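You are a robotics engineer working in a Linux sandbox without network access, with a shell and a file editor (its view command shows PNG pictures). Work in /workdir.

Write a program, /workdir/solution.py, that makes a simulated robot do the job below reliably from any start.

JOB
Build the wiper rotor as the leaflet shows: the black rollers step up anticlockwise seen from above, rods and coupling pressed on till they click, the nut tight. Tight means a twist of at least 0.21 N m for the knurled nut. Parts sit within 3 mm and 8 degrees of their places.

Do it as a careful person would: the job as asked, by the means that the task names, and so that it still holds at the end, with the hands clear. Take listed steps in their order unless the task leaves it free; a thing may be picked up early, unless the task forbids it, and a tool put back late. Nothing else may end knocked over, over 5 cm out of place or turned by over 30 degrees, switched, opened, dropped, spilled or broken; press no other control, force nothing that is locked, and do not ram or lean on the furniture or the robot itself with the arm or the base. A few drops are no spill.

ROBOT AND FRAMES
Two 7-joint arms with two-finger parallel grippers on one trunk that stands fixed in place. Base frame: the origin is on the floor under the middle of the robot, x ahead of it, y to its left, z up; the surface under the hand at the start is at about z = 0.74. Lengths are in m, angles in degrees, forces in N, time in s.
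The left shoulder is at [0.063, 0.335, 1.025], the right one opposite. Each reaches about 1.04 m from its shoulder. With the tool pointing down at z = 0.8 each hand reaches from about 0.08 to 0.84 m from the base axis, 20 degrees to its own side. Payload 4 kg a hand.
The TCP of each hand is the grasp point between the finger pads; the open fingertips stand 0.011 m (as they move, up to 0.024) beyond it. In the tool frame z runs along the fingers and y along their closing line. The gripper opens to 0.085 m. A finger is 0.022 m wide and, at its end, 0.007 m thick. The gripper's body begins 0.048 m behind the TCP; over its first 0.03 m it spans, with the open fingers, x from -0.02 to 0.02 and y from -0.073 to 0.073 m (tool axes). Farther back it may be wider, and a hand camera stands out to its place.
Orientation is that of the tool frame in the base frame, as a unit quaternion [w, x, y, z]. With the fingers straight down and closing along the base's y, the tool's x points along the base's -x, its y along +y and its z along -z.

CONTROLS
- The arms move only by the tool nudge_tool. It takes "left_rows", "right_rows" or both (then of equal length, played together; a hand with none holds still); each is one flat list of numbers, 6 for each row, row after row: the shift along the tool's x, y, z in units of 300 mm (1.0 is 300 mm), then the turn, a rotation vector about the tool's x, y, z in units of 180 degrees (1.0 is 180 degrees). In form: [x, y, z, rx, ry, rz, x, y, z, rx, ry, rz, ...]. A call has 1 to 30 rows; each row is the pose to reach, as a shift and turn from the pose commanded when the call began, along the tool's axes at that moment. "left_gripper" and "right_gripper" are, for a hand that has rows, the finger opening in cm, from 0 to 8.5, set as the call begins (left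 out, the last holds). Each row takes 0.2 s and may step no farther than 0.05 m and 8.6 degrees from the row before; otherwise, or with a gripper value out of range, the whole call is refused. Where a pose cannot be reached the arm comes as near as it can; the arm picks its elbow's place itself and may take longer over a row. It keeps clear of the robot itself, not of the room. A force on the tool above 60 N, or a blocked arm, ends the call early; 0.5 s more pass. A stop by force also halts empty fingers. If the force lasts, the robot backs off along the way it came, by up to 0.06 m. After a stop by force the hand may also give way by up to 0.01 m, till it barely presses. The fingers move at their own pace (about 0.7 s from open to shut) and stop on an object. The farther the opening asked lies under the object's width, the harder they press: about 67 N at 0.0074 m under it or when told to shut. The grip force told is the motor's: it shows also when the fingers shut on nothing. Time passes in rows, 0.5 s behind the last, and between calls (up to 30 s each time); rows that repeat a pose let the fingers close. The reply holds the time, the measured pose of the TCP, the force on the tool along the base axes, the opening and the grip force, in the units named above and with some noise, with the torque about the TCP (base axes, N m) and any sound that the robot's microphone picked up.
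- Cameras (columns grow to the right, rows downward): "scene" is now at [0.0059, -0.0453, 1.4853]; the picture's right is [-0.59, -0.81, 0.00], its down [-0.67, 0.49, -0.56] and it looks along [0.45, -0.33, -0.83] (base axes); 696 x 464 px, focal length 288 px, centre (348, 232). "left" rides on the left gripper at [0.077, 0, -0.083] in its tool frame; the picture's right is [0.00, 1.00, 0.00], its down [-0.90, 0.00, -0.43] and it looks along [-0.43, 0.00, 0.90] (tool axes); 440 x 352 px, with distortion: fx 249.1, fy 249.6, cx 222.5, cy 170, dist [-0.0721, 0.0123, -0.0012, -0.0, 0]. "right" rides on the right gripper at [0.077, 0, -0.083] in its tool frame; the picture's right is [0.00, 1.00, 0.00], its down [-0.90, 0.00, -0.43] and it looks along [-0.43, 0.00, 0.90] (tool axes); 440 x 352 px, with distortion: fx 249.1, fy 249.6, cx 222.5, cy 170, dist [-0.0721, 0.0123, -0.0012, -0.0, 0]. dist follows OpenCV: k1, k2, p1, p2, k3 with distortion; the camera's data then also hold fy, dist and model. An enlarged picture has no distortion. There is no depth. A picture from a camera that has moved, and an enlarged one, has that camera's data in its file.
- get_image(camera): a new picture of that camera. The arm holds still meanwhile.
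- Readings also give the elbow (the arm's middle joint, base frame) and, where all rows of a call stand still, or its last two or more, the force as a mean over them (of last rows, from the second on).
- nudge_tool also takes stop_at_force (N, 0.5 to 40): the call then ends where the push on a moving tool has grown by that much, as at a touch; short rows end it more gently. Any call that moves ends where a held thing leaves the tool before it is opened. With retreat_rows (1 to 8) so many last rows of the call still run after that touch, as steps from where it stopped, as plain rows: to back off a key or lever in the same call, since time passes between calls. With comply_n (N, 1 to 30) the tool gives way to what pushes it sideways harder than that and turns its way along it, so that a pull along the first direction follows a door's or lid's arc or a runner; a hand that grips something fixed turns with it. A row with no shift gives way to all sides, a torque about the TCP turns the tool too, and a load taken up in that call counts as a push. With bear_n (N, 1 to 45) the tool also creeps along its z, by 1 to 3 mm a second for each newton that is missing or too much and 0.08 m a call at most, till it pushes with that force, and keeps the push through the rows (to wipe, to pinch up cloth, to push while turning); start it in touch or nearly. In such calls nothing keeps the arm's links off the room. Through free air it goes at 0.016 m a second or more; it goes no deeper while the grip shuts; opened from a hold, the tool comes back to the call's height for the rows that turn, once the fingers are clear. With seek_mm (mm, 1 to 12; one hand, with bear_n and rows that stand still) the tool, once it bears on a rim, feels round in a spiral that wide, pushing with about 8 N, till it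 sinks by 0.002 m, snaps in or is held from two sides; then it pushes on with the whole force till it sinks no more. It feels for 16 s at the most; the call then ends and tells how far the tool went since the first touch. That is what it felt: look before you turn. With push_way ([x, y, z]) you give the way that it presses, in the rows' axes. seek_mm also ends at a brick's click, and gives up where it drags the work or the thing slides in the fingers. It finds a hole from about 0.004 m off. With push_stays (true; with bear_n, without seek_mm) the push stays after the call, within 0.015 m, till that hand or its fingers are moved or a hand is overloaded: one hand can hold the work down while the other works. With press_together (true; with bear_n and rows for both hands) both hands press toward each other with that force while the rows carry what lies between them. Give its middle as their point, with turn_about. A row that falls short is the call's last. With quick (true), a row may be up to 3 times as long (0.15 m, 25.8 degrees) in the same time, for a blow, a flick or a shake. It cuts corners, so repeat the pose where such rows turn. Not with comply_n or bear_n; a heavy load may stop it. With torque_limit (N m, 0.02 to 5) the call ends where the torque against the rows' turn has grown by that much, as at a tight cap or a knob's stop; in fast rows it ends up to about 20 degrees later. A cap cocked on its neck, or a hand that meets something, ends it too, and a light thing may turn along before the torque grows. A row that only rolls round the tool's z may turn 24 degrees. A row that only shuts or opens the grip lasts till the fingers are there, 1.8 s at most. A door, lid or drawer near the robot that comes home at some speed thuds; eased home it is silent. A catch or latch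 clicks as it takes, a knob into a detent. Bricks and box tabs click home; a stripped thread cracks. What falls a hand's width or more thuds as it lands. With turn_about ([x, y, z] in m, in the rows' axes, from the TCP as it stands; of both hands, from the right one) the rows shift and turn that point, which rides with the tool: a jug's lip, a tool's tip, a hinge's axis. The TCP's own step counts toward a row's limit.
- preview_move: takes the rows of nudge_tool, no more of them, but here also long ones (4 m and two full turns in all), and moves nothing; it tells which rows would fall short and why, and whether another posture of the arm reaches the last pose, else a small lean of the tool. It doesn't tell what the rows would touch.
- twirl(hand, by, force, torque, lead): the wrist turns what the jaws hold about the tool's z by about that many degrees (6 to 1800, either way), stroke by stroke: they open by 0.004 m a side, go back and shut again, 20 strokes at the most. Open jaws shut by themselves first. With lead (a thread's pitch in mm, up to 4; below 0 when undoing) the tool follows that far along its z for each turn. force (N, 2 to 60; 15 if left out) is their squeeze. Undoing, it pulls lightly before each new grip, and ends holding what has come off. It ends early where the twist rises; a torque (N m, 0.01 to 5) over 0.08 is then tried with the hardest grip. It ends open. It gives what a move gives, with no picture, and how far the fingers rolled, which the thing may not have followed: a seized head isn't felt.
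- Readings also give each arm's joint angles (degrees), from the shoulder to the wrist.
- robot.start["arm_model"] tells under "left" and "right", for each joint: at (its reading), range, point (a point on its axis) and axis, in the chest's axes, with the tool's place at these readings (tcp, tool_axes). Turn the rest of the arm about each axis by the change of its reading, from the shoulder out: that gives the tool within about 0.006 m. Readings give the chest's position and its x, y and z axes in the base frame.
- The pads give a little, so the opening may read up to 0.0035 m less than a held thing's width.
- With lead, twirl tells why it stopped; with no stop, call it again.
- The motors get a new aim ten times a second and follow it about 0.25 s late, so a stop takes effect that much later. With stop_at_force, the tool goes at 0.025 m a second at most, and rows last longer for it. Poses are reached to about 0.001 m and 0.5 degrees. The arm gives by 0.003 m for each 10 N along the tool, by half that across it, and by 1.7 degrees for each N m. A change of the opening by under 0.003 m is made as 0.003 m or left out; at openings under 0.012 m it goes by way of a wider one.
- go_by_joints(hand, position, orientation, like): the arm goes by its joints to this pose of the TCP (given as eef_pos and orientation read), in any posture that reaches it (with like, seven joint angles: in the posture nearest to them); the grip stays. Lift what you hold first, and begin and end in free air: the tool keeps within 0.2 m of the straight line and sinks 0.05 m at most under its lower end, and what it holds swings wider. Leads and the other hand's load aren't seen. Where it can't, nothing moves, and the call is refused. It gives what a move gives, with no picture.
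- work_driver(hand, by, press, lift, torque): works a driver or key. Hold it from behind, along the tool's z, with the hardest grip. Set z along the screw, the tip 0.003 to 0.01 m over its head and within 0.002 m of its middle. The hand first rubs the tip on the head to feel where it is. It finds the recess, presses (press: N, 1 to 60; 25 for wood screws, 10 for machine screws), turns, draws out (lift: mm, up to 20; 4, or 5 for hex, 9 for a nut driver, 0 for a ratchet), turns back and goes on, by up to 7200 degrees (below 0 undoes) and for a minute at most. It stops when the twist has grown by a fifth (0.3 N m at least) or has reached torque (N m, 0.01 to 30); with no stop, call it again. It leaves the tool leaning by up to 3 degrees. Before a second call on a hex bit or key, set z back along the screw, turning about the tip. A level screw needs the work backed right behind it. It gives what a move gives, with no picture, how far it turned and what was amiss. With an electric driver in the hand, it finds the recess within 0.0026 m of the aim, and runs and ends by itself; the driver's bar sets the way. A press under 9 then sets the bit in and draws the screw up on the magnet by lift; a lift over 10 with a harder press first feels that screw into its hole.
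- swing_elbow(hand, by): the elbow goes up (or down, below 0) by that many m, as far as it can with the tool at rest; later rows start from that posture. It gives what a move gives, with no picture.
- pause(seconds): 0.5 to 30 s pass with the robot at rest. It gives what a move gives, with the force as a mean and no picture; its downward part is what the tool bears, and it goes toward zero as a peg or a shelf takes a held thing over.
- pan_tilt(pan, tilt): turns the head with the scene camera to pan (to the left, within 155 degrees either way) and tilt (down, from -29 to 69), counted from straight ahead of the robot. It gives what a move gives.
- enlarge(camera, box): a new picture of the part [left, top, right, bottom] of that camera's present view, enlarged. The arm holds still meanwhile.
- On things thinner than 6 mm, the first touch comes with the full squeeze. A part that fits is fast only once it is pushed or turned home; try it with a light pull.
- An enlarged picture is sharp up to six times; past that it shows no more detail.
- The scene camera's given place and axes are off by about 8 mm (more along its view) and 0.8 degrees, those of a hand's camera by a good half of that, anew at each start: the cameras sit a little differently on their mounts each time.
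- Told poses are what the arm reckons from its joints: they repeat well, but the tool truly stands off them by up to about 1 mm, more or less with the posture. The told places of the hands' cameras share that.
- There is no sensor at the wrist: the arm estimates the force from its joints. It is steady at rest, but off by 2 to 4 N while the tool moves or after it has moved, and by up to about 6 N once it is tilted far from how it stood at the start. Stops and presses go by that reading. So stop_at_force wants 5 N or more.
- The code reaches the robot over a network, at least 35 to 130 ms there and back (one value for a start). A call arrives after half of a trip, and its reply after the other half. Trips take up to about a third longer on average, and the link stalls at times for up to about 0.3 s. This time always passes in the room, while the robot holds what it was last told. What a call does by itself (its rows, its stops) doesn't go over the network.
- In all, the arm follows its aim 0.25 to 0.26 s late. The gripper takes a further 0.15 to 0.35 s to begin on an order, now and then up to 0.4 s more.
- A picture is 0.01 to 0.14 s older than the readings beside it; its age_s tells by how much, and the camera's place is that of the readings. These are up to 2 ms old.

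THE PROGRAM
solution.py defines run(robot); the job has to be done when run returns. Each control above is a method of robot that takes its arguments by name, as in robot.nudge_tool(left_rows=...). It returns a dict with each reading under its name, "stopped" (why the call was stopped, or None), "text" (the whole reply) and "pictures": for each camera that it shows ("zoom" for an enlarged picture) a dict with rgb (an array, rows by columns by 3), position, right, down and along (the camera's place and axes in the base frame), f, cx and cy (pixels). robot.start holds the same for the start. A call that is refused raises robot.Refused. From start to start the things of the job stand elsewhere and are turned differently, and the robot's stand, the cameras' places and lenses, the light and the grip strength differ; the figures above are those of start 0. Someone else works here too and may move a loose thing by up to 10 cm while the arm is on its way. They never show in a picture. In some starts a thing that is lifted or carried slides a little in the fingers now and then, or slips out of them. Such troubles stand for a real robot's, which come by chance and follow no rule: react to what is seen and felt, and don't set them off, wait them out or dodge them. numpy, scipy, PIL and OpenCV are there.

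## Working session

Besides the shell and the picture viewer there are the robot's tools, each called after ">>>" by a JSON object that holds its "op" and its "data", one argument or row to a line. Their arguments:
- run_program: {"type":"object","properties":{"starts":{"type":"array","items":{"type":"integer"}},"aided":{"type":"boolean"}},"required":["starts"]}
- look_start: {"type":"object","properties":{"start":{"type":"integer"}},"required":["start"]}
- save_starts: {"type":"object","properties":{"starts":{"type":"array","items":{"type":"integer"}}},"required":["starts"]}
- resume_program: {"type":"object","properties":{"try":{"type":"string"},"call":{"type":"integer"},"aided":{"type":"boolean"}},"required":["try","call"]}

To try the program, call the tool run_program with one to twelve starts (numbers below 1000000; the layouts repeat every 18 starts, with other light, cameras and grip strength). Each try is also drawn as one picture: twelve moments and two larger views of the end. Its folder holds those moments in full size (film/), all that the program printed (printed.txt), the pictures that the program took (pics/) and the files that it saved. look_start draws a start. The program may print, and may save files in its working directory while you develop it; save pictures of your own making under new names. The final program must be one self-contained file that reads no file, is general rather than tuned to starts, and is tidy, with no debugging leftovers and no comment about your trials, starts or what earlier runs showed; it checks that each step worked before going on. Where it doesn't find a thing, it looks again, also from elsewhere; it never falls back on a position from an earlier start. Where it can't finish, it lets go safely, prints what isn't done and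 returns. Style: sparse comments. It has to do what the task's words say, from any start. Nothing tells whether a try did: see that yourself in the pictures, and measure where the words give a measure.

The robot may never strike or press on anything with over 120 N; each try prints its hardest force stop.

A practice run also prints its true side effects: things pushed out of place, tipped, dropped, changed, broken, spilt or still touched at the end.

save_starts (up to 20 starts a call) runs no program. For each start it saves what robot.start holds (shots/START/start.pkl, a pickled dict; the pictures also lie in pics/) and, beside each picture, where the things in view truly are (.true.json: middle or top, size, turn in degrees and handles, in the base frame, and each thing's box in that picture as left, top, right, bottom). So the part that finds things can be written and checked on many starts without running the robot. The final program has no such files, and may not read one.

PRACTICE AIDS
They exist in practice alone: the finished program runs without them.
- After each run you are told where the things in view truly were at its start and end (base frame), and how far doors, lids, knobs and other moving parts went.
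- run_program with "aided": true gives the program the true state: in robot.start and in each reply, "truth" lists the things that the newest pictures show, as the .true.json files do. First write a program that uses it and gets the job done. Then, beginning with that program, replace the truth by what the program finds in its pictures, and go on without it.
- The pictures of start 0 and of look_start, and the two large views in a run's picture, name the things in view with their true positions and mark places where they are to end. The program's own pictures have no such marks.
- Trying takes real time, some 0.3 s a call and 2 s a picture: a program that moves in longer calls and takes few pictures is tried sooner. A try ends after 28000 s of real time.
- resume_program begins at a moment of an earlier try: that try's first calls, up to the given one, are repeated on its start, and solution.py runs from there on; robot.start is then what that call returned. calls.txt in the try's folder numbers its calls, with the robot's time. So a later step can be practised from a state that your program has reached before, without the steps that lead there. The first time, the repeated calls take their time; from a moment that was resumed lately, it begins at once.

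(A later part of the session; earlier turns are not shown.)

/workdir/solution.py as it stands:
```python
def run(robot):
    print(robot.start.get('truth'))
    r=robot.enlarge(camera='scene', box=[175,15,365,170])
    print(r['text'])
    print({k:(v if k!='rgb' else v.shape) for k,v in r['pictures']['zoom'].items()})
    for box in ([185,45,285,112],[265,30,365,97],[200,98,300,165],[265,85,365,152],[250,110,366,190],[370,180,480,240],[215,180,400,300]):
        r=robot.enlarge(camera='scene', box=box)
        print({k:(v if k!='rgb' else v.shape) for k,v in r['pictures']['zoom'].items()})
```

>>> {"op": "run_program", "data": {
  "starts": [1],
  "aided": true
}}

```text
start 1: the program ran to its end; ended at 1 s after 8 calls; force stops 0; side effects: none; picture: runs/002_start1/film.png
truly, at the start (base frame, m): rotor shaft middle [0.733, -0.136, 0.836], turned -170.0 degrees; thrust ring middle [0.374, 0.112, 0.744], turned 93.0 degrees; short roller middle [0.473, -0.126, 0.75], turned -119.0 degrees; long roller middle [0.523, -0.034, 0.758], turned 122.0 degrees; long roller middle [0.524, 0.023, 0.758], turned 89.0 degrees; thrust ring middle [0.555, -0.175, 0.744], turned 100.0 degrees; long roller middle [0.613, -0.064, 0.758], turned 15.0 degrees; short roller middle [0.613, -0.147, 0.75], turned 84.0 degrees; long roller middle [0.465, -0.075, 0.758], turned 61.0 degrees; thrust ring middle [0.355, -0.019, 0.744], turned 115.0 degrees; long roller middle [0.406, -0.13, 0.758], turned -52.0 degrees; long roller middle [0.525, -0.112, 0.758], turned -5.0 degrees; short roller middle [0.655, 0.074, 0.75], turned 24.0 degrees; top spider middle [0.48, -0.328, 0.75], turned -98.0 degrees; distributor dish middle [0.43, -0.474, 0.747],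 turned 82.0 degrees; guide rod middle [0.775, -0.235, 0.807], turned -90.0 degrees
truly, at the end (base frame, m): rotor shaft middle [0.733, -0.136, 0.836], turned -170.0 degrees; thrust ring middle [0.374, 0.112, 0.744], turned 93.0 degrees; short roller middle [0.473, -0.126, 0.75], turned -119.0 degrees; long roller middle [0.523, -0.034, 0.758], turned 122.0 degrees; long roller middle [0.524, 0.023, 0.758], turned 89.0 degrees; thrust ring middle [0.555, -0.175, 0.744], turned 100.0 degrees; long roller middle [0.613, -0.064, 0.758], turned 15.0 degrees; short roller middle [0.613, -0.147, 0.75], turned 84.0 degrees; long roller middle [0.465, -0.075, 0.758], turned 61.0 degrees; thrust ring middle [0.355, -0.019, 0.744], turned 115.0 degrees; long roller middle [0.406, -0.13, 0.758], turned -52.0 degrees; long roller middle [0.525, -0.112, 0.758], turned -5.0 degrees; short roller middle [0.655, 0.074, 0.75], turned 24.0 degrees; top spider middle [0.48, -0.328, 0.75], turned -98.0 degrees; distributor dish middle [0.43, -0.474, 0.747], turned 82.0 degrees; guide rod middle [0.775, -0.235, 0.807], turned -90.0 degrees
size': [0.098, 0.088, 0.02], 'yaw': -98.0, 'tilt': 0, 'foot_top_z': [0.74, 0.76]}, {'name': 'distributor dish', 'centre': [0.43, -0.474, 0.747], 'size': [0.054, 0.054, 0.014], 'yaw': 82.0, 'tilt': 0, 'foot_top_z': [0.74, 0.754]}, {'name': 'guide rod', 'centre': [0.775, -0.235, 0.807], 'size': [0.01, 0.01, 0.135], 'yaw': -90.0, 'tilt': 0, 'foot_top_z': [0.74, 0.875]}]
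2.99 times; it has an f, cx and cy of its own
{'position': array([ 0.0156, -0.0256,  1.4845]), 'right': array([-0.3378, -0.9412,  0.    ]), 'down': array([-0.7865,  0.2823, -0.5492]), 'along': array([ 0.517 , -0.1855, -0.8357]), 'f': 1015.2, 'cx': 581.5, 'cy': 649.6, 'age_s': 0.032, 'rgb': (464, 696, 3)}
{'position': array([ 0.0156, -0.0257,  1.4845]), 'right': array([-0.3379, -0.9412,  0.    ]), 'down': array([-0.7865,  0.2824, -0.5492]), 'along': array([ 0.5169, -0.1856, -0.8357]), 'f': 2348.6, 'cx': 1130.6, 'cy': 1295.0, 'age_s': 0.032, 'rgb': (464, 696, 3)}
{'position': array([ 0.0156, -0.0257,  1.4845]), 'right': array([-0.3379, -0.9412,  0.    ]), 'down': array([-0.7865,  0.2823, -0.5492]), 'along': array([ 0.5169, -0.1856, -0.8357]), 'f': 2348.6, 'cx': 576.5, 'cy': 1398.9, 'age_s': 0.031, 'rgb': (464, 696, 3)}
{'position': array([ 0.0156, -0.0257,  1.4845]), 'right': array([-0.3379, -0.9412,  0.    ]), 'down': array([-0.7865,  0.2823, -0.5492]), 'along': array([ 0.5169, -0.1856, -0.8357]), 'f': 2348.6, 'cx': 1026.7, 'cy': 928.0, 'age_s': 0.031, 'rgb': (464, 696, 3)}
{'position': array([ 0.0156, -0.0257,  1.4845]), 'right': array([-0.3379, -0.9412,  0.    ]), 'down': array([-0.7865,  0.2823, -0.5492]), 'along': array([ 0.5169, -0.1856, -0.8357]), 'f': 2348.6, 'cx': 576.5, 'cy': 1018.0, 'age_s': 0.031, 'rgb': (464, 696, 3)}
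{'position': array([ 0.0156, -0.0257,  1.4845]), 'right': array([-0.3379, -0.9412,  0.    ]), 'down': array([-0.7865,  0.2823, -0.5492]), 'along': array([ 0.517 , -0.1856, -0.8357]), 'f': 1966.9, 'cx': 580.0, 'cy': 707.6, 'age_s': 0.03, 'rgb': (464, 696, 3)}
{'position': array([ 0.0156, -0.0257,  1.4845]), 'right': array([-0.3379, -0.9412,  0.    ]), 'down': array([-0.7865,  0.2823, -0.5492]), 'along': array([ 0.517 , -0.1856, -0.8357]), 'f': 2145.7, 'cx': -139.2, 'cy': 371.2, 'age_s': 0.03, 'rgb': (464, 696, 3)}
{'position': array([ 0.0156, -0.0257,  1.4845]), 'right': array([-0.3379, -0.9412,  0.    ]), 'down': array([-0.7865,  0.2823, -0.5492]), 'along': array([ 0.517 , -0.1856, -0.8357]), 'f': 1275.8, 'cx': 500.4, 'cy': 201.9, 'age_s': 0.029, 'rgb': (464, 696, 3)}
```

```bash
cd /workdir; ls -R runs/002_start1; cat runs/002_start1/calls.txt
```

```text
runs/002_start1:
calls.txt
film
film.png
pics
printed.txt
solution.py

runs/002_start1/film:
00_0s.png
01_0s.png
02_0s.png
03_0s.png
04_0s.png
05_0s.png
06_1s.png
07_1s.png
08_1s.png
09_1s.png
10_1s.png
11_1s.png

runs/002_start1/pics:
000_left.json
000_left.png
000_right.json
000_right.png
000_scene.json
000_scene.png
001_zoom.json
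001_zoom.png
002_zoom.json
002_zoom.png
003_zoom.json
003_zoom.png
004_zoom.json
004_zoom.png
005_zoom.json
005_zoom.png
006_zoom.json
006_zoom.png
007_zoom.json
007_zoom.png
008_zoom.json
008_zoom.png
1 0.1 s enlarge
2 0.2 s enlarge
3 0.3 s enlarge
4 0.4 s enlarge
5 0.5 s enlarge
6 0.6 s enlarge
7 0.7 s enlarge
8 0.8 s enlarge
```

View /workdir/runs/002_start1/pics/001_zoom.png

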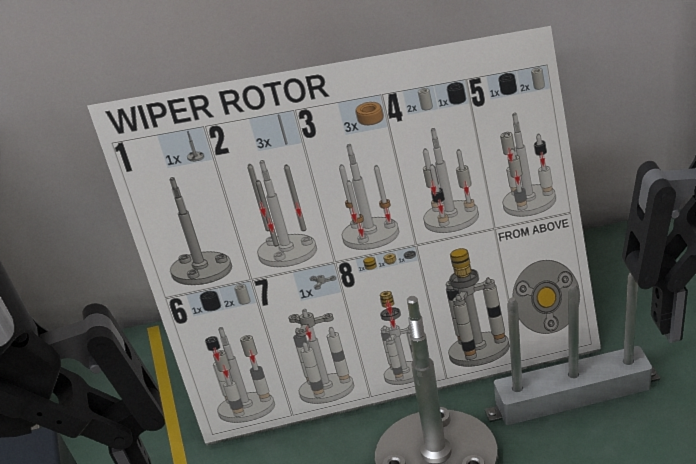

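```bash
cd /workdir; python3 -c "
import cv2,numpy as np
p='runs/002_start1/pics/00%d_zoom.png'
i=[cv2.imread(p%k) for k in range(2,9)]
cv2.imwrite('pics/a.png',np.vstack([np.hstack(i[0:2]),np.hstack(i[2:4])]))
cv2.imwrite('pics/b.png',np.vstack([np.hstack(i[4:6]),np.hstack([i[6],i[6]*0])]))
"
```

```text
(no output)
```

View /workdir/pics/a.png

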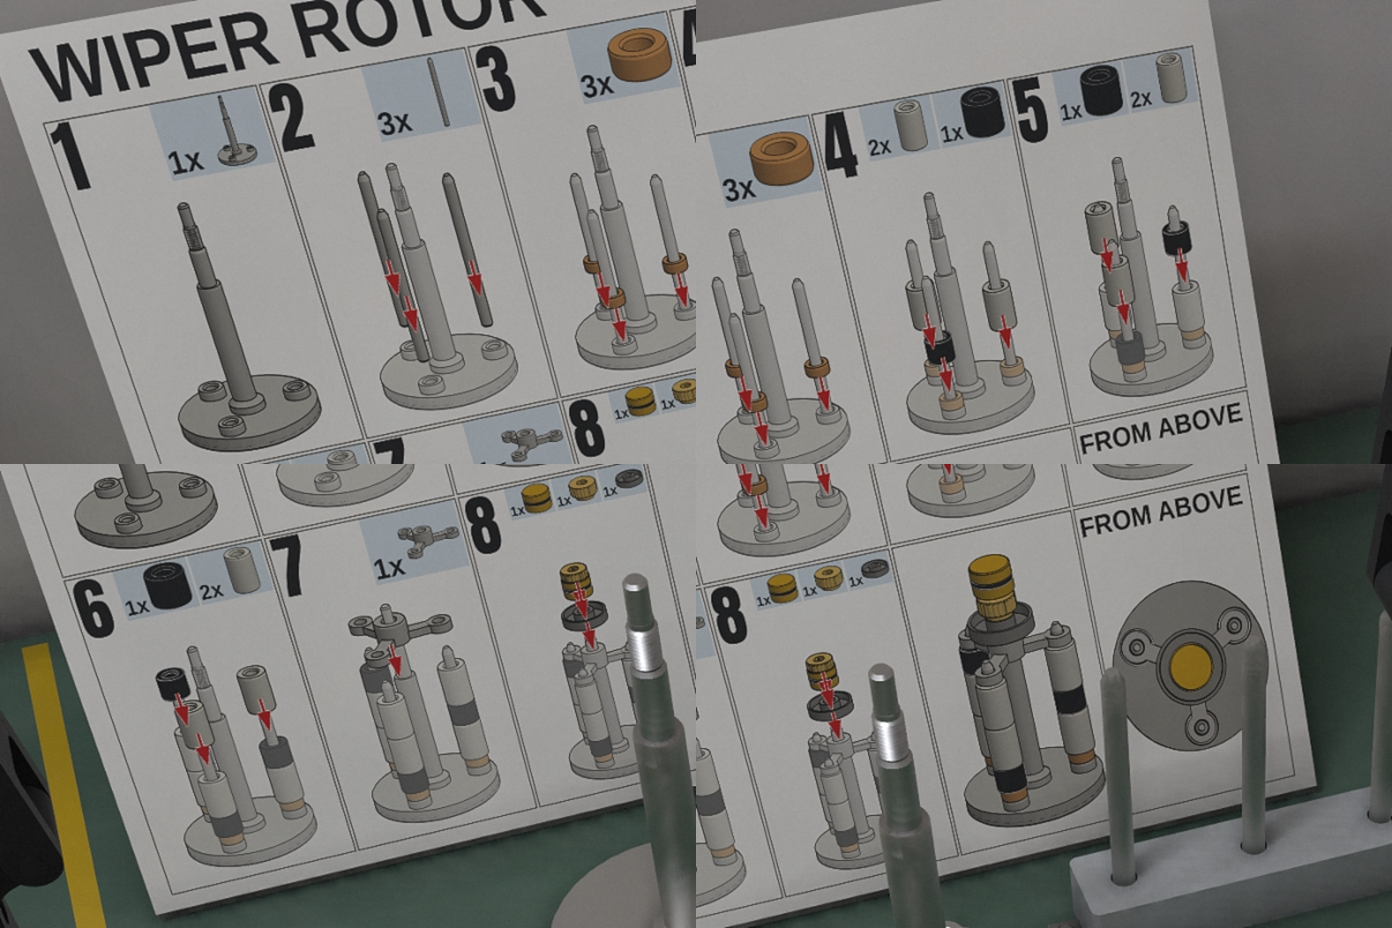

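View /workdir/pics/b.png

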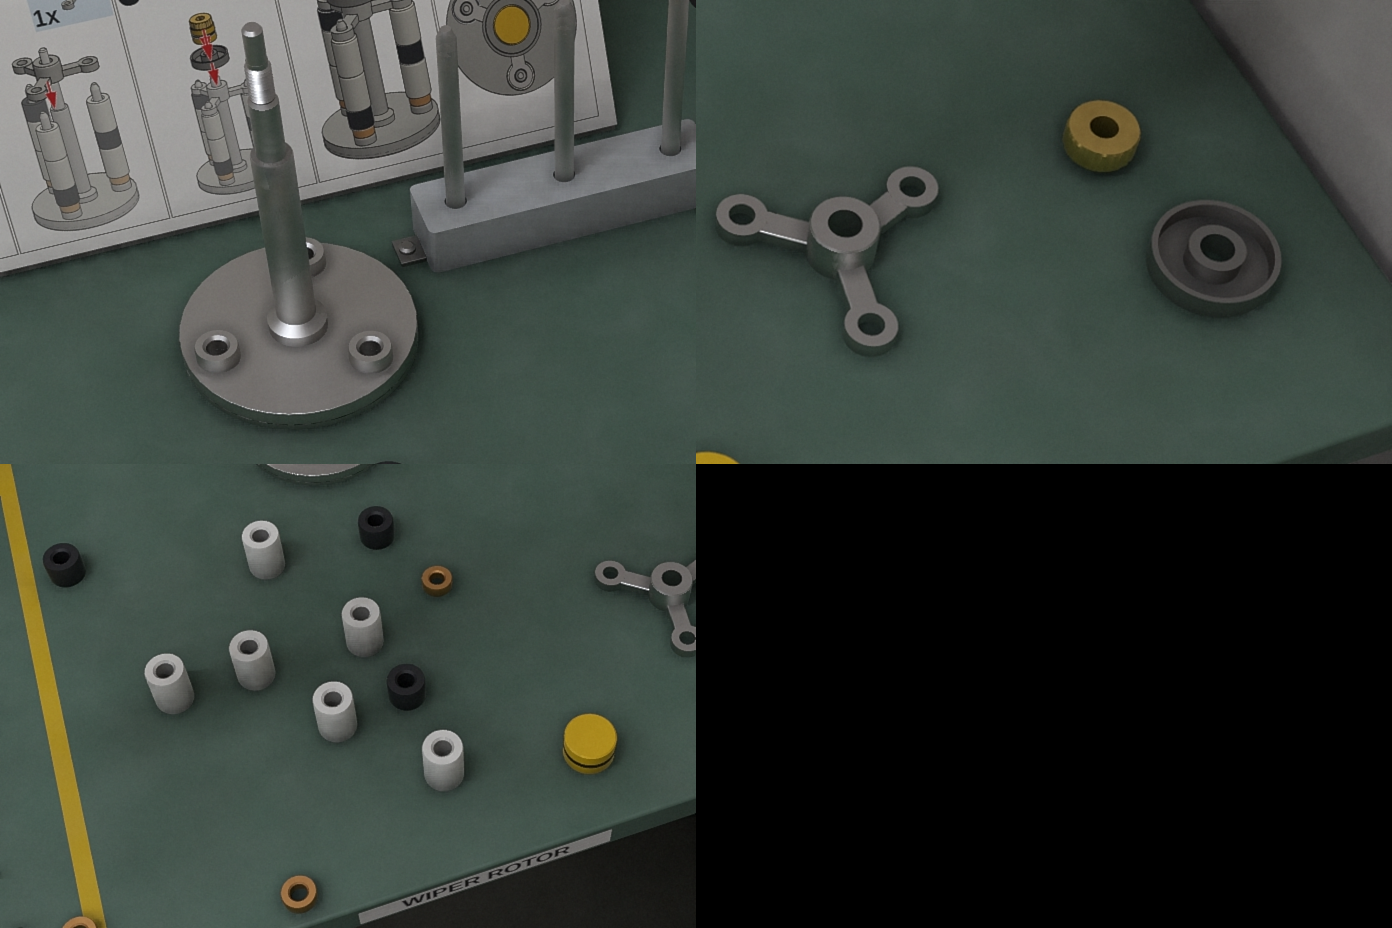

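View /workdir/runs/002_start1/film.png

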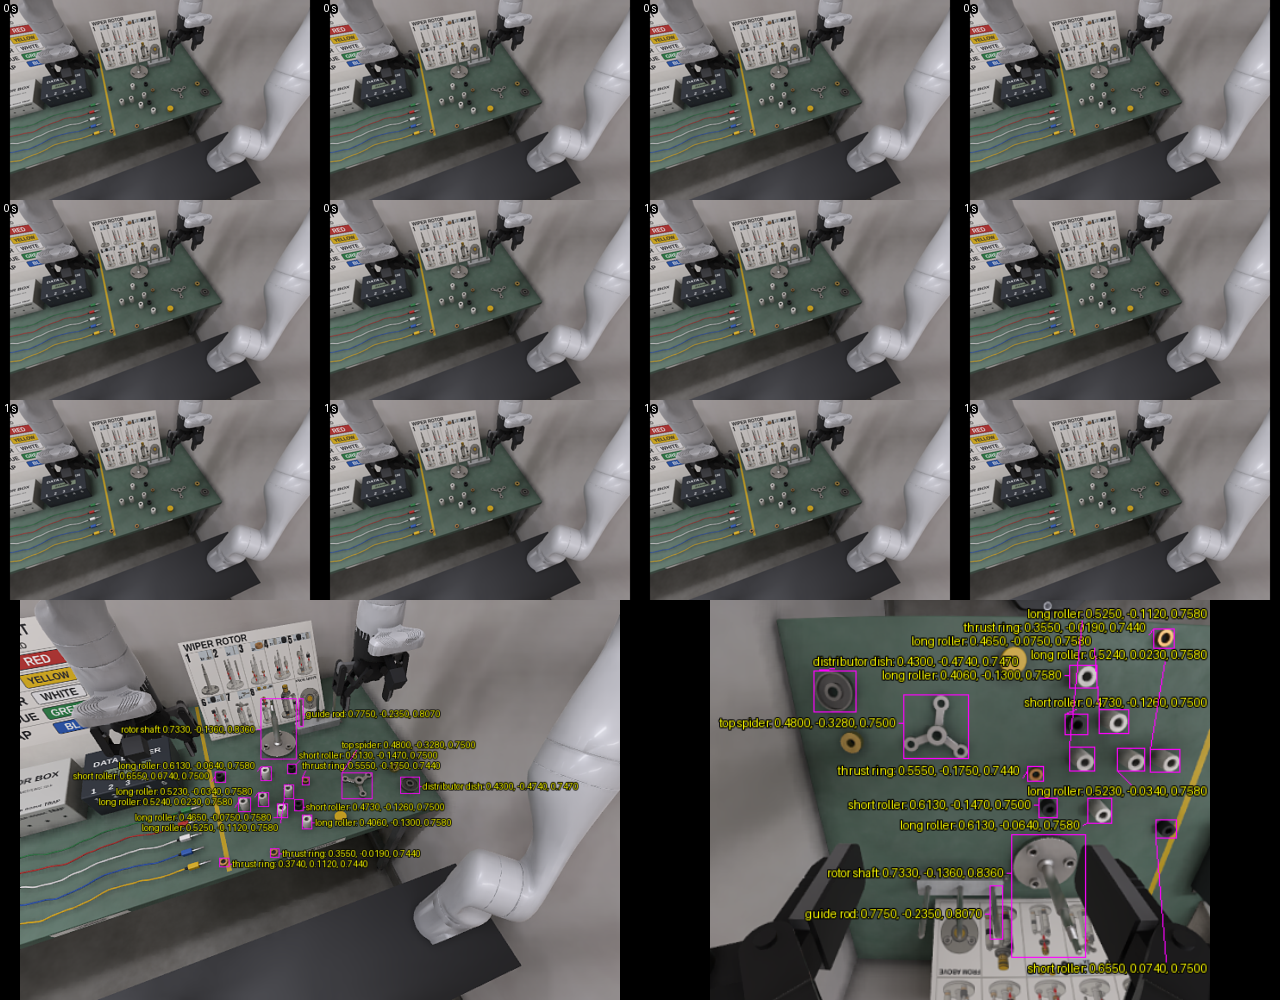

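```bash
mkdir -p /workdir/dev; cd /workdir
cat > dev/base.py <<'E'
import numpy as np, pickle, time
from scipy.spatial.transform import Rotation as Rot

def quat_R(q): return Rot.from_quat([q[1],q[2],q[3],q[0]]).as_matrix()
def R_quat(R):
    x,y,z,w=Rot.from_matrix(R).as_quat(); return [float(w),float(x),float(y),float(z)]
def toolR(yaw,tilt=0):
    return Rot.from_euler('z',yaw,degrees=True).as_matrix()@Rot.from_euler('y',-tilt,degrees=True).as_matrix()@np.diag([-1.,1,-1])
class H:
    def __init__(s,robot,name):
        s.r=robot;s.n=name;s.last=robot.start
    def pose(s): return np.array(s.last[s.n+'_eef_pos']),quat_R(s.last[s.n+'_orientation'])
    def go(s,p=None,R=None,grip=None,step=0.04,hold=1,**kw):
        p0,R0=s.pose()
        p=p0 if p is None else np.array(p,float); R=R0 if R is None else R
        d=R0.T@(p-p0); w=Rot.from_matrix(R0.T@R).as_rotvec(degrees=True)
        n=int(max(1,np.ceil(np.linalg.norm(d)/step),np.ceil(np.linalg.norm(w)/8)))
        n=min(n,30-hold)
        rows=[]
        for t in list(np.arange(1,n+1)/n)+[1]*hold: rows+=list(d*t/0.3)+list(w*t/180)
        a={s.n+'_rows':[float(v) for v in rows]}
        if grip is not None:a[s.n+'_gripper']=grip
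        t0=time.time()
        s.last=s.r.nudge_tool(**a,**kw)
        p1,R1=s.pose()
        print(s.n,'go',np.round(p,4),'err mm',np.round((p1-p)*1000,1),'deg',np.round(Rot.from_matrix(R1@R.T).as_rotvec(degrees=True),2),'stop',s.last['stopped'],'q',s.last[s.n+'_joint angles'],'elbow',s.last[s.n+'_elbow'],'F',s.last[s.n+'_force'],'op',s.last[s.n+'_opening'],'pics',list(s.last['pictures']),'t',s.last['clock'],round(time.time()-t0,1))
        return s.last
def project(pic,P):
    d=np.asarray(P)-pic['position']
    return np.stack([pic['cx']+pic['f']*(d@pic['right'])/(d@pic['along']),pic['cy']+pic['f']*(d@pic['down'])/(d@pic['along'])],-1)
E
cat > dev/e1.py <<'E'
def run(robot):
    L=H(robot,'left');Rh=H(robot,'right')
    log=[]
    def snap(tag,P=None,half=40):
        if P is None:
            r=robot.get_image(camera='right')
        else:
            p,R=Rh.pose()
            pic=dict(position=p+R@[0.077,0,-0.083],right=R@[0,1,0],down=R@[-0.903,0,-0.43],along=R@[-0.43,0,0.903],f=249.1,cx=222.5,cy=170)
            u,v=project(pic,P)
            r=robot.enlarge(camera='right',box=[int(u-half*1.25),int(v-half),int(u+half*1.25),int(v+half)])
        log.append((tag,r)); return r
    r=L.go([0.40,0.35,1.08]); print(r['text'])
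    Rh.last=r
    c=np.array([0.557,-0.215,0.74])
    Rh.go([0.56,-0.215,1.0])
    r=snap('full');print(r['text'],r.get('truth'))
    r=snap('base',c+[0,0,.01],50);print(r['text'],r.get('truth'),r['pictures']['zoom']['rgb'].shape)
    Rh.go([0.48,-0.215,0.98],toolR(0,30))
    Rh.go([0.49,-0.215,0.88],toolR(0,45))
    snap('full');snap('top',c+[0,0,.16],60);snap('mid',c+[0,0,.11],60);snap('base',c+[0,0,.01],70)
    Rh.go([0.49,-0.215,1.0],toolR(0,30))
    Rh.go([0.68,-0.28,0.98],toolR(0,30))
    Rh.go([0.68,-0.28,0.88],toolR(0,40))
    snap('full');snap('rod',[0.725,-0.285,0.86],40);snap('rack',[0.725,-0.285,0.77],80)
    Rh.go([0.62,-0.28,1.0],toolR(0,20))
    for name,P in [('dish',[0.407,-0.371,0.75]),('spider',[0.38,-0.266,0.75]),('ring',[0.424,-0.087,0.745]),('long',[0.341,0.002,0.76]),('short',[0.579,-0.016,0.75])]:
        P=np.array(P)
        Rh.go([P[0],P[1],1.0],toolR(0,0))
        r=snap('full');print([(t['name'],t['centre'],t['size']) for t in r.get('truth')])
        Rh.go(P+[0,0,0.07])
        snap(name,P,75 if name=='spider' else 45)
        Rh.go([P[0],P[1],1.0])
    pickle.dump(log,open('log.pkl','wb'))
E
cat dev/base.py dev/e1.py > solution.py
```

```text
(no output)
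```

>>> {"op": "run_program", "data": {
  "starts": [4],
  "aided": true
}}

```text
start 4: the program ran to its end; ended at 50 s after 42 calls; force stops 0; side effects: none; picture: runs/003_start4/film.png
truly, at the start (base frame, m): rotor shaft middle [0.557, -0.215, 0.836], turned 82.0 degrees; thrust ring middle [0.71, -0.047, 0.744], turned -133.0 degrees; short roller middle [0.652, -0.089, 0.75], turned 135.0 degrees; long roller middle [0.432, 0.013, 0.758], turned -45.0 degrees; long roller middle [0.557, 0.045, 0.758], turned -7.0 degrees; thrust ring middle [0.424, -0.087, 0.744], turned -139.0 degrees; long roller middle [0.721, 0.006, 0.758], turned 150.0 degrees; short roller middle [0.579, -0.016, 0.75], turned 19.0 degrees; long roller middle [0.519, -0.008, 0.758], turned 6.0 degrees; thrust ring middle [0.657, 0.045, 0.744], turned 89.0 degrees; long roller middle [0.638, -0.023, 0.758], turned -134.0 degrees; long roller middle [0.341, 0.002, 0.758], turned 12.0 degrees; short roller middle [0.608, 0.069, 0.75], turned 7.0 degrees; top spider middle [0.38, -0.266, 0.75], turned 178.0 degrees; distributor dish middle [0.407, -0.371, 0.747], turned -64.0 degrees; guide rod middle [0.725, -0.235, 0.807], turned -90.0 degrees
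truly, at the end (base frame, m): rotor shaft middle [0.557, -0.215, 0.836], turned 82.0 degrees; thrust ring middle [0.71, -0.047, 0.744], turned -133.0 degrees; short roller middle [0.652, -0.089, 0.75], turned 135.0 degrees; long roller middle [0.432, 0.013, 0.758], turned -45.0 degrees; long roller middle [0.557, 0.045, 0.758], turned -7.0 degrees; thrust ring middle [0.424, -0.087, 0.744], turned -139.0 degrees; long roller middle [0.721, 0.006, 0.758], turned 150.0 degrees; short roller middle [0.579, -0.016, 0.75], turned 19.0 degrees; long roller middle [0.519, -0.008, 0.758], turned 6.0 degrees; thrust ring middle [0.657, 0.045, 0.744], turned 89.0 degrees; long roller middle [0.638, -0.023, 0.758], turned -134.0 degrees; long roller middle [0.341, 0.002, 0.758], turned 12.0 degrees; short roller middle [0.608, 0.069, 0.75], turned 7.0 degrees; top spider middle [0.38, -0.266, 0.75], turned 178.0 degrees; distributor dish middle [0.407, -0.371, 0.747], turned -64.0 degrees; guide rod middle [0.725, -0.235, 0.807], turned -90.0 degrees
45, 0.744], [0.022, 0.022, 0.009]), ('long roller', [0.638, -0.023, 0.758], [0.026, 0.026, 0.036]), ('long roller', [0.341, 0.002, 0.758], [0.026, 0.026, 0.036]), ('short roller', [0.608, 0.069, 0.75], [0.026, 0.026, 0.02]), ('top spider', [0.38, -0.266, 0.75], [0.098, 0.088, 0.02]), ('distributor dish', [0.407, -0.371, 0.747], [0.054, 0.054, 0.014]), ('guide rod', [0.725, -0.235, 0.807], [0.01, 0.01, 0.135])]
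right go [0.341 0.002 0.83 ] err mm [-0.4 -0.2 -0.3] deg [-0.    0.11 -0.  ] stop None q [25.8, 38.8, -36.0, 105.2, -149.2, -46.2, -77.8] elbow [0.2981, -0.2219, 1.3551] F [-0.1, -0.2, 0.5] op 0.0851 pics [] t 42.0 1.0
right go [0.341 0.002 1.   ] err mm [ 0.1 -0.2  0.2] deg [ 0.   -0.11  0.  ] stop None q [19.5, 25.9, -45.0, 90.0, -161.0, -72.0, -67.5] elbow [0.232, -0.2771, 1.405] F [-1.2, 0.4, -0.5] op 0.0851 pics [] t 43.9 0.8
right go [ 0.579 -0.016  1.   ] err mm [-0.1 -0.2 -1.2] deg [ 0.34  0.23 -0.11] stop None q [17.1, 48.7, -38.8, 48.4, -152.3, -90.0, -45.2] elbow [0.3619, -0.2441, 1.3051] F [-0.1, -0.7, -0.7] op 0.0851 pics [] t 46.1 0.9
[('rotor shaft', [0.557, -0.215, 0.836], [0.12, 0.12, 0.192]), ('thrust ring', [0.71, -0.047, 0.744], [0.022, 0.022, 0.009]), ('short roller', [0.652, -0.089, 0.75], [0.026, 0.026, 0.02]), ('long roller', [0.432, 0.013, 0.758], [0.026, 0.026, 0.036]), ('long roller', [0.557, 0.045, 0.758], [0.026, 0.026, 0.036]), ('thrust ring', [0.424, -0.087, 0.744], [0.022, 0.022, 0.009]), ('long roller', [0.721, 0.006, 0.758], [0.026, 0.026, 0.036]), ('short roller', [0.579, -0.016, 0.75], [0.026, 0.026, 0.02]), ('long roller', [0.519, -0.008, 0.758], [0.026, 0.026, 0.036]), ('thrust ring', [0.657, 0.045, 0.744], [0.022, 0.022, 0.009]), ('long roller', [0.638, -0.023, 0.758], [0.026, 0.026, 0.036]), ('long roller', [0.341, 0.002, 0.758], [0.026, 0.026, 0.036]), ('short roller', [0.608, 0.069, 0.75], [0.026, 0.026, 0.02]), ('top spider', [0.38, -0.266, 0.75], [0.098, 0.088, 0.02]), ('distributor dish', [0.407, -0.371, 0.747], [0.054, 0.054, 0.014]), ('guide rod', [0.725, -0.235, 0.807], [0.01, 0.01, 0.135])]
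right go [ 0.579 -0.016  0.82 ] err mm [ 0.4 -0.3  0.3] deg [0. 0. 0.] stop None q [15.3, 57.3, -35.0, 66.0, -148.4, -65.7, -50.3] elbow [0.401, -0.2429, 1.255] F [-0.6, 0.5, 0.3] op 0.0851 pics [] t 48.0 0.8
right go [ 0.579 -0.016  1.   ] err mm [-0.1  0.9  0.3] deg [0. 0. 0.] stop None q [17.3, 48.8, -38.9, 48.1, -152.2, -90.2, -45.2] elbow [0.362, -0.2429, 1.3051] F [0.0, -0.7, 0.0] op 0.0851 pics [] t 49.9 0.8
```

```bash
cd /workdir; ls runs/003_start4 runs/003_start4/pics | tr '\n' ' '; cut -c1-260 runs/003_start4/printed.txt | grep -v "^\[(" | grep -v "^left_\|^right_\|^chest\|^head" | head -40
cat > dev/mont.py <<'E'
import sys,cv2,numpy as np
def mont(ims,cols,out,scale=1):
    ims=[cv2.imread(i) if isinstance(i,str) else i for i in ims]
    h=max(i.shape[0] for i in ims);w=max(i.shape[1] for i in ims)
    rows=(len(ims)+cols-1)//cols
    m=np.zeros((rows*h,cols*w,3),np.uint8)
    for k,i in enumerate(ims): m[k//cols*h:k//cols*h+i.shape[0],k%cols*w:k%cols*w+i.shape[1]]=i
    if scale!=1:m=cv2.resize(m,None,fx=scale,fy=scale,interpolation=cv2.INTER_AREA)
    cv2.imwrite(out,m)
if __name__=='__main__':
    mont(sys.argv[3:],int(sys.argv[2]),sys.argv[1])
E
python3 dev/mont.py pics/a.png 3 $(ls runs/003_start4/pics/*.png | grep -v 000_ | head -9);python3 dev/mont.py pics/b.png 4 $(ls runs/003_start4/pics/*.png | grep -v 000_ | tail -n +10)
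```

```text
runs/003_start4: calls.txt film film.png log.pkl pics printed.txt solution.py  runs/003_start4/pics: 000_left.json 000_left.png 000_right.json 000_right.png 000_scene.json 000_scene.png 004_right.json 004_right.png 005_zoom.json 005_zoom.png 008_right.json 008_right.png 009_zoom.json 009_zoom.png 011_zoom.json 011_zoom.png 012_zoom.json 012_zoom.png 017_right.json 017_right.png 018_zoom.json 018_zoom.png 019_zoom.json 019_zoom.png 023_right.json 023_right.png 025_zoom.json 025_zoom.png 029_right.json 029_right.png 031_zoom.json 031_zoom.png 035_right.json 035_right.png 037_zoom.json 037_zoom.png 041_right.json 041_right.png 043_zoom.json 043_zoom.png 047_right.json 047_right.png 049_zoom.json 049_zoom.png left go [0.4  0.35 1.08] err mm [ 0.4 -0.4  0.2] deg [-0.    0.11 -0.  ] stop None q [-50.7, 9.0, -54.6, 94.4, 7.4, 80.5, 175.1] elbow [0.0918, 0.3819, 1.4409] F [1.0, -0.1, 0.5] op 0.0851 pics [] t 3.3 1.6
clock: 3.3
left joints allow a turn about the tool's z of: [0.0, -350.0]
right go [ 0.56  -0.215  1.   ] err mm [-0.3 -0.1  0. ] deg [-0.11 -0.    0.  ] stop None q [43.6, 37.4, 56.9, 76.5, -30.9, 82.1, -168.2] elbow [0.2543, -0.1571, 1.356] F [-0.1, -0.4, 0.0] op 0.0851 pics [] t 5.2 0.9
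taken [{'name': 'rotor shaft', 'centre': [0.557, -0.215, 0.836], 'size': [0.12, 0.12, 0.192], 'yaw': 82.0, 'tilt': 0, 'foot_top_z': [0.74, 0.932]}, {'name': 'thrust ring', 'centre': [0.71, -0.047, 0.744], 'size': [0.022, 0.022, 0.009], 'yaw': -133.0, 'tilt': 0
3.46 times; it has an f, cx and cy of its own [{'name': 'rotor shaft', 'centre': [0.557, -0.215, 0.836], 'size': [0.12, 0.12, 0.192], 'yaw': 82.0, 'tilt': 0, 'foot_top_z': [0.74, 0.932]}, {'name': 'thrust ring', 'centre': [0.71, -0.047, 0.744], 'size': [0.022,
right go [ 0.48  -0.215  0.98 ] err mm [0.6 0.5 0.2] deg [ 0.25 -0.13 -0.05] stop None q [93.4, 23.8, 93.0, 124.2, -41.9, 31.7, -155.5] elbow [0.061, -0.1542, 1.407] F [-0.5, -1.3, -0.7] op 0.0851 pics [] t 7.1 0.7
right go [ 0.49  -0.215  0.88 ] err mm [-0.5 -0.5 -0.1] deg [-0.3   0.23  0.12] stop None q [30.0, 24.6, 2.3, 143.5, -34.8, -34.1, -171.0] elbow [0.2152, -0.2468, 1.407] F [-0.5, -1.6, 0.0] op 0.0851 pics [] t 10.1 1.4
right go [ 0.49  -0.215  1.   ] err mm [ 0.1  0.1 -0.5] deg [ 0.25 -0.38 -0.05] stop None q [17.9, 5.1, -4.9, 119.2, -155.9, -29.4, -41.2] elbow [0.0971, -0.3239, 1.444] F [-0.5, -0.4, -0.7] op 0.0851 pics [] t 14.7 2.0
right go [ 0.68 -0.28  0.98] err mm [-0.1 -1.2 -1. ] deg [-0.08  0.2  -0.14] stop None q [-7.4, 29.0, -20.4, 90.9, -154.8, -34.0, -25.7] elbow [0.2601, -0.3619, 1.394] F [-0.2, -0.9, -0.6] op 0.0851 pics [] t 16.6 1.0
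right go [ 0.68 -0.28  0.88] err mm [-0.6  0.8  1. ] deg [ 0.11 -0.24  0.04] stop None q [16.6, 34.7, 14.2, 110.0, -142.0, 5.1, -46.8] elbow [0.293, -0.2661, 1.37] F [-0.6, -1.1, 0.8] op 0.0851 pics [] t 18.2 1.1
right go [ 0.62 -0.28  1.  ] err mm [ 0.2 -0.2  0.5] deg [-0.32  0.3  -0.17] stop None q [-13.7, 26.8, -30.5, 88.0, -157.2, -50.9, -23.6] elbow [0.2399, -0.38, 1.4019] F [-0.5, 0.2, -0.4] op 0.0851 pics [] t 20.4 1.1
right go [ 0.407 -0.371  1.   ] err mm [ 0.8 -0.6 -0.6] deg [ 0.11 -0.23  0.  ] stop None q [-36.7, 11.4, -35.1, 105.2, -173.0, -65.4, -0.8] elbow [0.1199, -0.3831, 1.4379] F [-0.6, -0.1, -0.6] op 0.0851 pics [] t 22.4 1.0
right go [ 0.407 -0.371  0.82 ] err mm [-0.7  0.9 -0.3] deg [-0.    0.11  0.11] stop None q [-26.3, 29.6, -26.1, 122.3, -156.6, -32.7, -16.6] elbow [0.242, -0.426, 1.3919] F [0.0, -0.1, 0.1] op 0.0851 pics [] t 24.3 1.0
right go [ 0.407 -0.371  1.   ] err mm [ 0.1 -0.8  0.2] deg [ 0.   -0.23 -0.  ] stop None q [-38.1, 11.5, -36.7, 105.2, -172.6, -65.5, -1.1] elbow [0.1189, -0.384, 1.4382] F [-0.6, 0.0, -0.6] op 0.0851 pics [] t 26.2 0.9
right go [ 0.38  -0.266  1.   ] err mm [-0.4 -0.4  0.5] deg [0.23 0.23 0.  ] stop None q [-26.0, 8.9, -41.9, 108.3, -173.8, -65.3, -18.1] elbow [0.1111, -0.3628, 1.441] F [0.4, 1.0, 0.7] op 0.0851 pics [] t 27.6 0.7
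right go [ 0.38  -0.266  0.82 ] err mm [ 1.2 -0.5 -0.3] deg [0. 0. 0.] stop None q [-11.8, 28.9, -30.2, 125.6, -153.1, -31.9, -38.5] elbow [0.2552, -0.3769, 1.395] F [-0.3, 0.3, 0.4] op 0.0851 pics [] t 30.2 1.3
right go [ 0.38  -0.266  1.   ] err mm [ 0.3  0.3 -0.6] deg [0. 0. 0.] stop None q [-26.8, 9.3, -43.3, 108.3, -173.2, -65.2, -18.9] elbow [0.1129, -0.3651, 1.4412] F [0.1, 0.4, -1.5] op 0.0851 pics [] t 32.1 1.0
right go [ 0.424 -0.087  1.   ] err mm [-0.1  0.4 -0.1] deg [-0.23 -0.11  0.  ] stop None q [4.9, 25.8, -43.2, 89.6, -161.5, -72.0, -51.1] elbow [0.2391, -0.322, 1.4048] F [0.2, -0.9, -0.6] op 0.0851 pics [] t 34.6 1.3
right go [ 0.424 -0.087  0.815] err mm [-2.1  0.2  0.1] deg [-0.    0.11 -0.  ] stop None q [11.5, 40.1, -33.9, 105.7, -148.5, -44.0, -62.5] elbow [0.324, -0.2831, 1.349] F [-0.8, -0.4, 0.4] op 0.0851 pics [] t 36.5 1.0
right go [ 0.424 -0.087  1.   ] err mm [ 0.9 -0.2  0.6] deg [ 0.   -0.11  0.  ] stop None q [4.5, 26.0, -43.8, 89.4, -161.2, -72.1, -51.2] elbow [0.2398, -0.3231, 1.405] F [0.2, -0.6, -0.9] op 0.0851 pics [] t 38.4 0.9
right go [0.341 0.002 1.   ] err mm [-0.2  0.4  0.5] deg [-0.11  0.    0.  ] stop None q [19.9, 25.9, -44.7, 89.9, -161.1, -72.1, -67.5] elbow [0.232, -0.276, 1.4049] F [1.6, -0.7, 0.2] op 0.0851 pics [] t 40.0 0.8
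right go [0.341 0.002 0.83 ] err mm [-0.4 -0.2 -0.3] deg [-0.    0.11 -0.  ] stop None q [25.8, 38.8, -36.0, 105.2, -149.2, -46.2, -77.8] elbow [0.2981, -0.2219, 1.3551] F [-0.1, -0.2, 0.5] op 0.0851 pics [] t 42.0 1.0
right go [0.341 0.002 1.   ] err mm [ 0.1 -0.2  0.2] deg [ 0.   -0.11  0.  ] stop None q [19.5, 25.9, -45.0, 90.0, -161.0, -72.0, -67.5] elbow [0.232, -0.2771, 1.405] F [-1.2, 0.4, -0.5] op 0.0851 pics [] t 43.9 0.8
right go [ 0.579 -0.016  1.   ] err mm [-0.1 -0.2 -1.2] deg [ 0.34  0.23 -0.11] stop None q [17.1, 48.7, -38.8, 48.4, -152.3, -90.0, -45.2] elbow [0.3619, -0.2441, 1.3051] F [-0.1, -0.7, -0.7] op 0.0851 pics [] t 46.1 0.9
right go [ 0.579 -0.016  0.82 ] err mm [ 0.4 -0.3  0.3] deg [0. 0. 0.] stop None q [15.3, 57.3, -35.0, 66.0, -148.4, -65.7, -50.3] elbow [0.401, -0.2429, 1.255] F [-0.6, 0.5, 0.3] op 0.0851 pics [] t 48.0 0.8
right go [ 0.579 -0.016  1.   ] err mm [-0.1  0.9  0.3] deg [0. 0. 0.] stop None q [17.3, 48.8, -38.9, 48.1, -152.2, -90.2, -45.2] elbow [0.362, -0.2429, 1.3051] F [0.0, -0.7, 0.0] op 0.0851 pics [] t 49.9 0.8
```

View /workdir/pics/a.png

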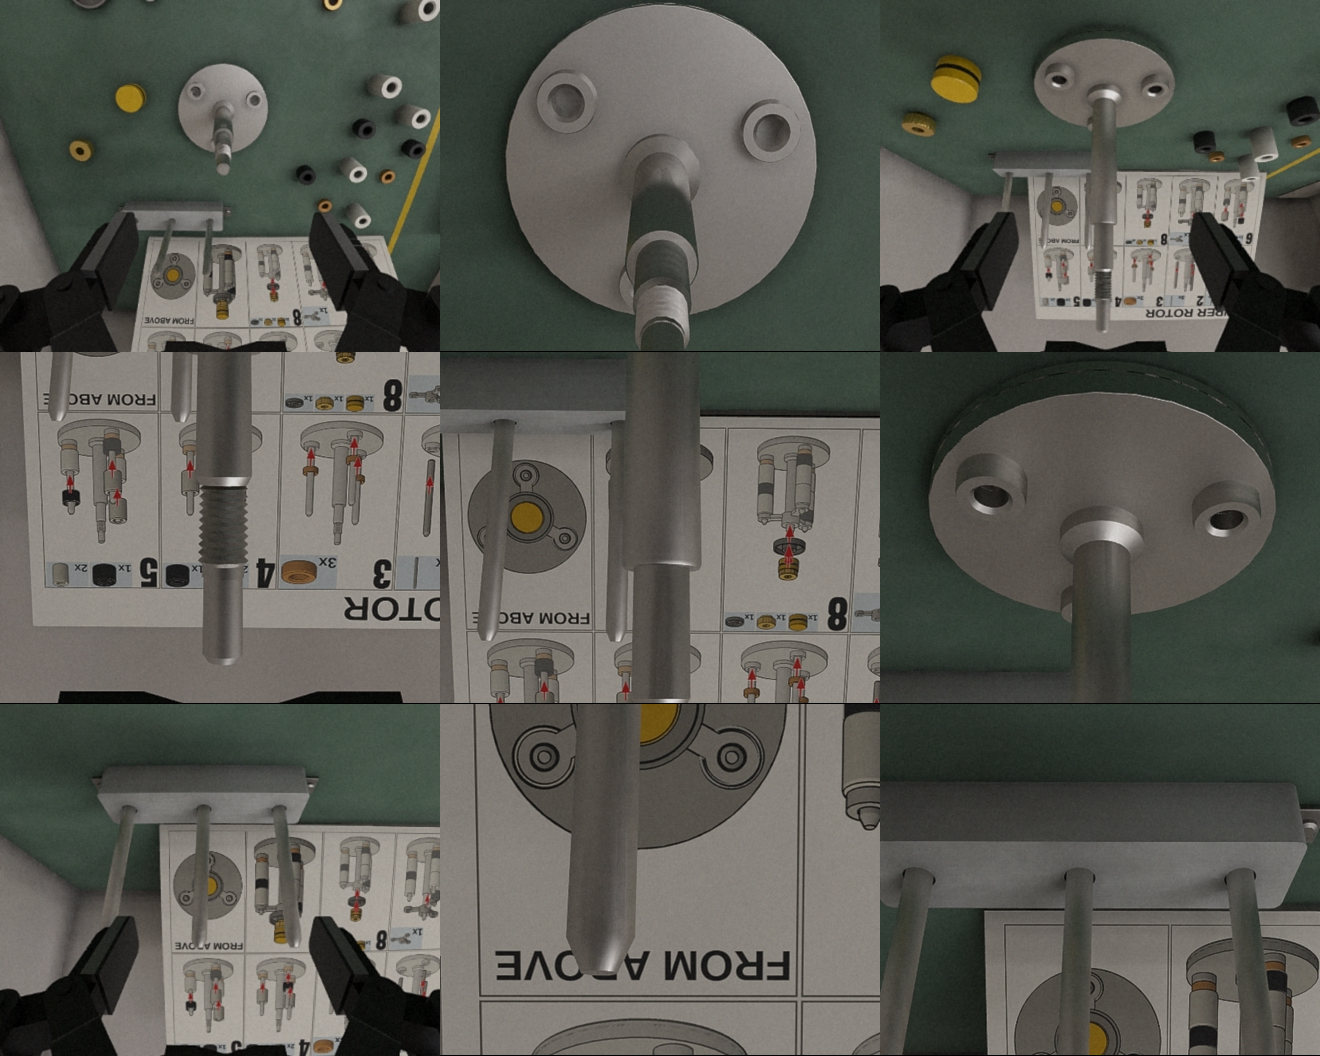

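View /workdir/pics/b.png

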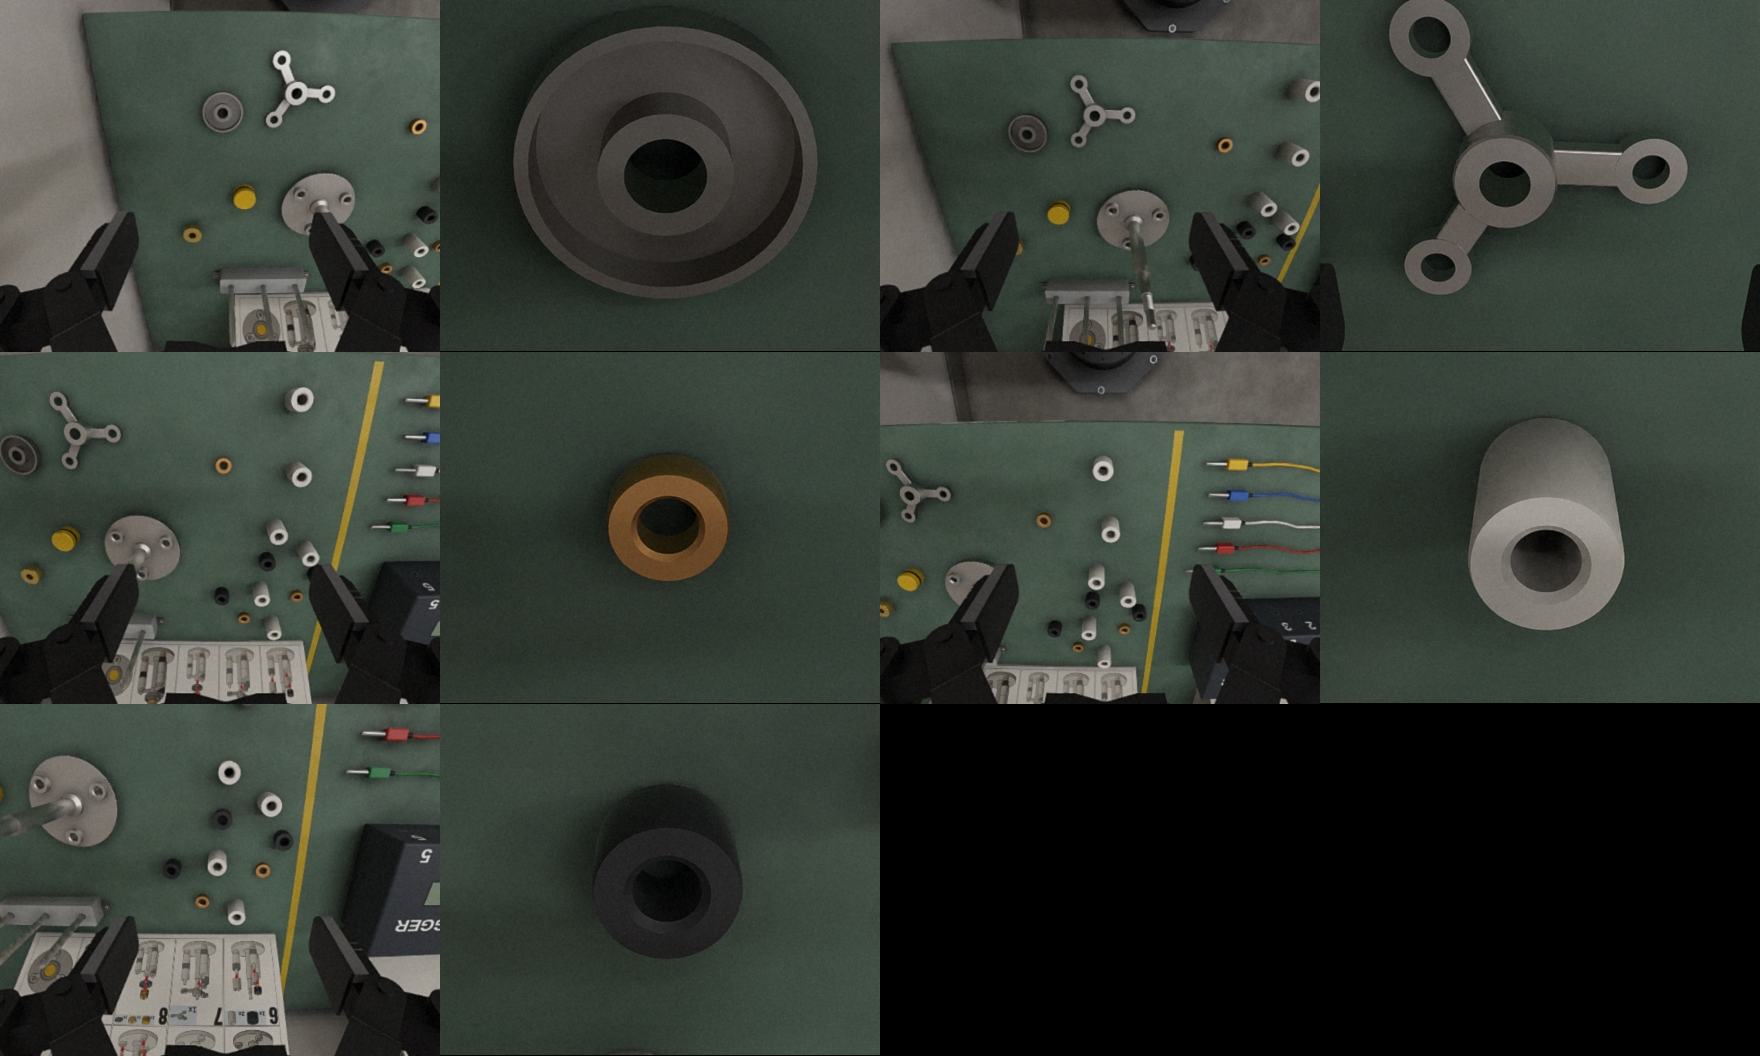

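```bash
cd /workdir; python3 - <<'E'
import sys; sys.path.insert(0,'dev')
from base import *
np.set_printoptions(precision=4,suppress=True,linewidth=200)
log=pickle.load(open('runs/003_start4/log.pkl','rb'))
for tag,r in log:
    pic=list(r['pictures'].values())[0]
    p=np.array(r['right_eef_pos']);R=quat_R(r['right_orientation'])
    print(tag,p,r['right_orientation'],R.T@(pic['position']-p),R.T@pic['along'],pic['f'],pic['cx'],pic['cy'],pic.get('fy'),pic['age_s'])
print(log[1][1]['text']); print(log[1][1].keys())
print(log[-1][1]['truth'])
E
grep -n "joints allow" runs/003_start4/printed.txt; sed -n 2,14p runs/003_start4/printed.txt | cut -c1-200
```

```text
19:left joints allow a turn about the tool's z of: [0.0, -350.0]
clock: 3.3
left_eef_pos: [0.4004, 0.3496, 1.0802]
left_orientation: [-0.001, -0.001, 1.0, 0.0]
left_force: [1.0, -0.1, 0.5]
left_ft_torque: [0.11, 0.12, -0.06]
left_opening: 0.0851
left_grasp_force: 0.0
left_joint angles: [-50.7, 9.0, -54.6, 94.4, 7.4, 80.5, 175.1]
left_elbow: [0.0918, 0.3819, 1.4409]
right_eef_pos: [0.5033, -0.4005, 1.0945]
right_orientation: [0.0, -0.001, 1.0, 0.0]
right_force: [-0.1, 0.0, 0.0]
right_ft_torque: [0.05, 0.04, 0.06]Traceback (most recent call last):
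  File "<stdin>", line 7, in <module>
KeyError: 'right_eef_pos'
```

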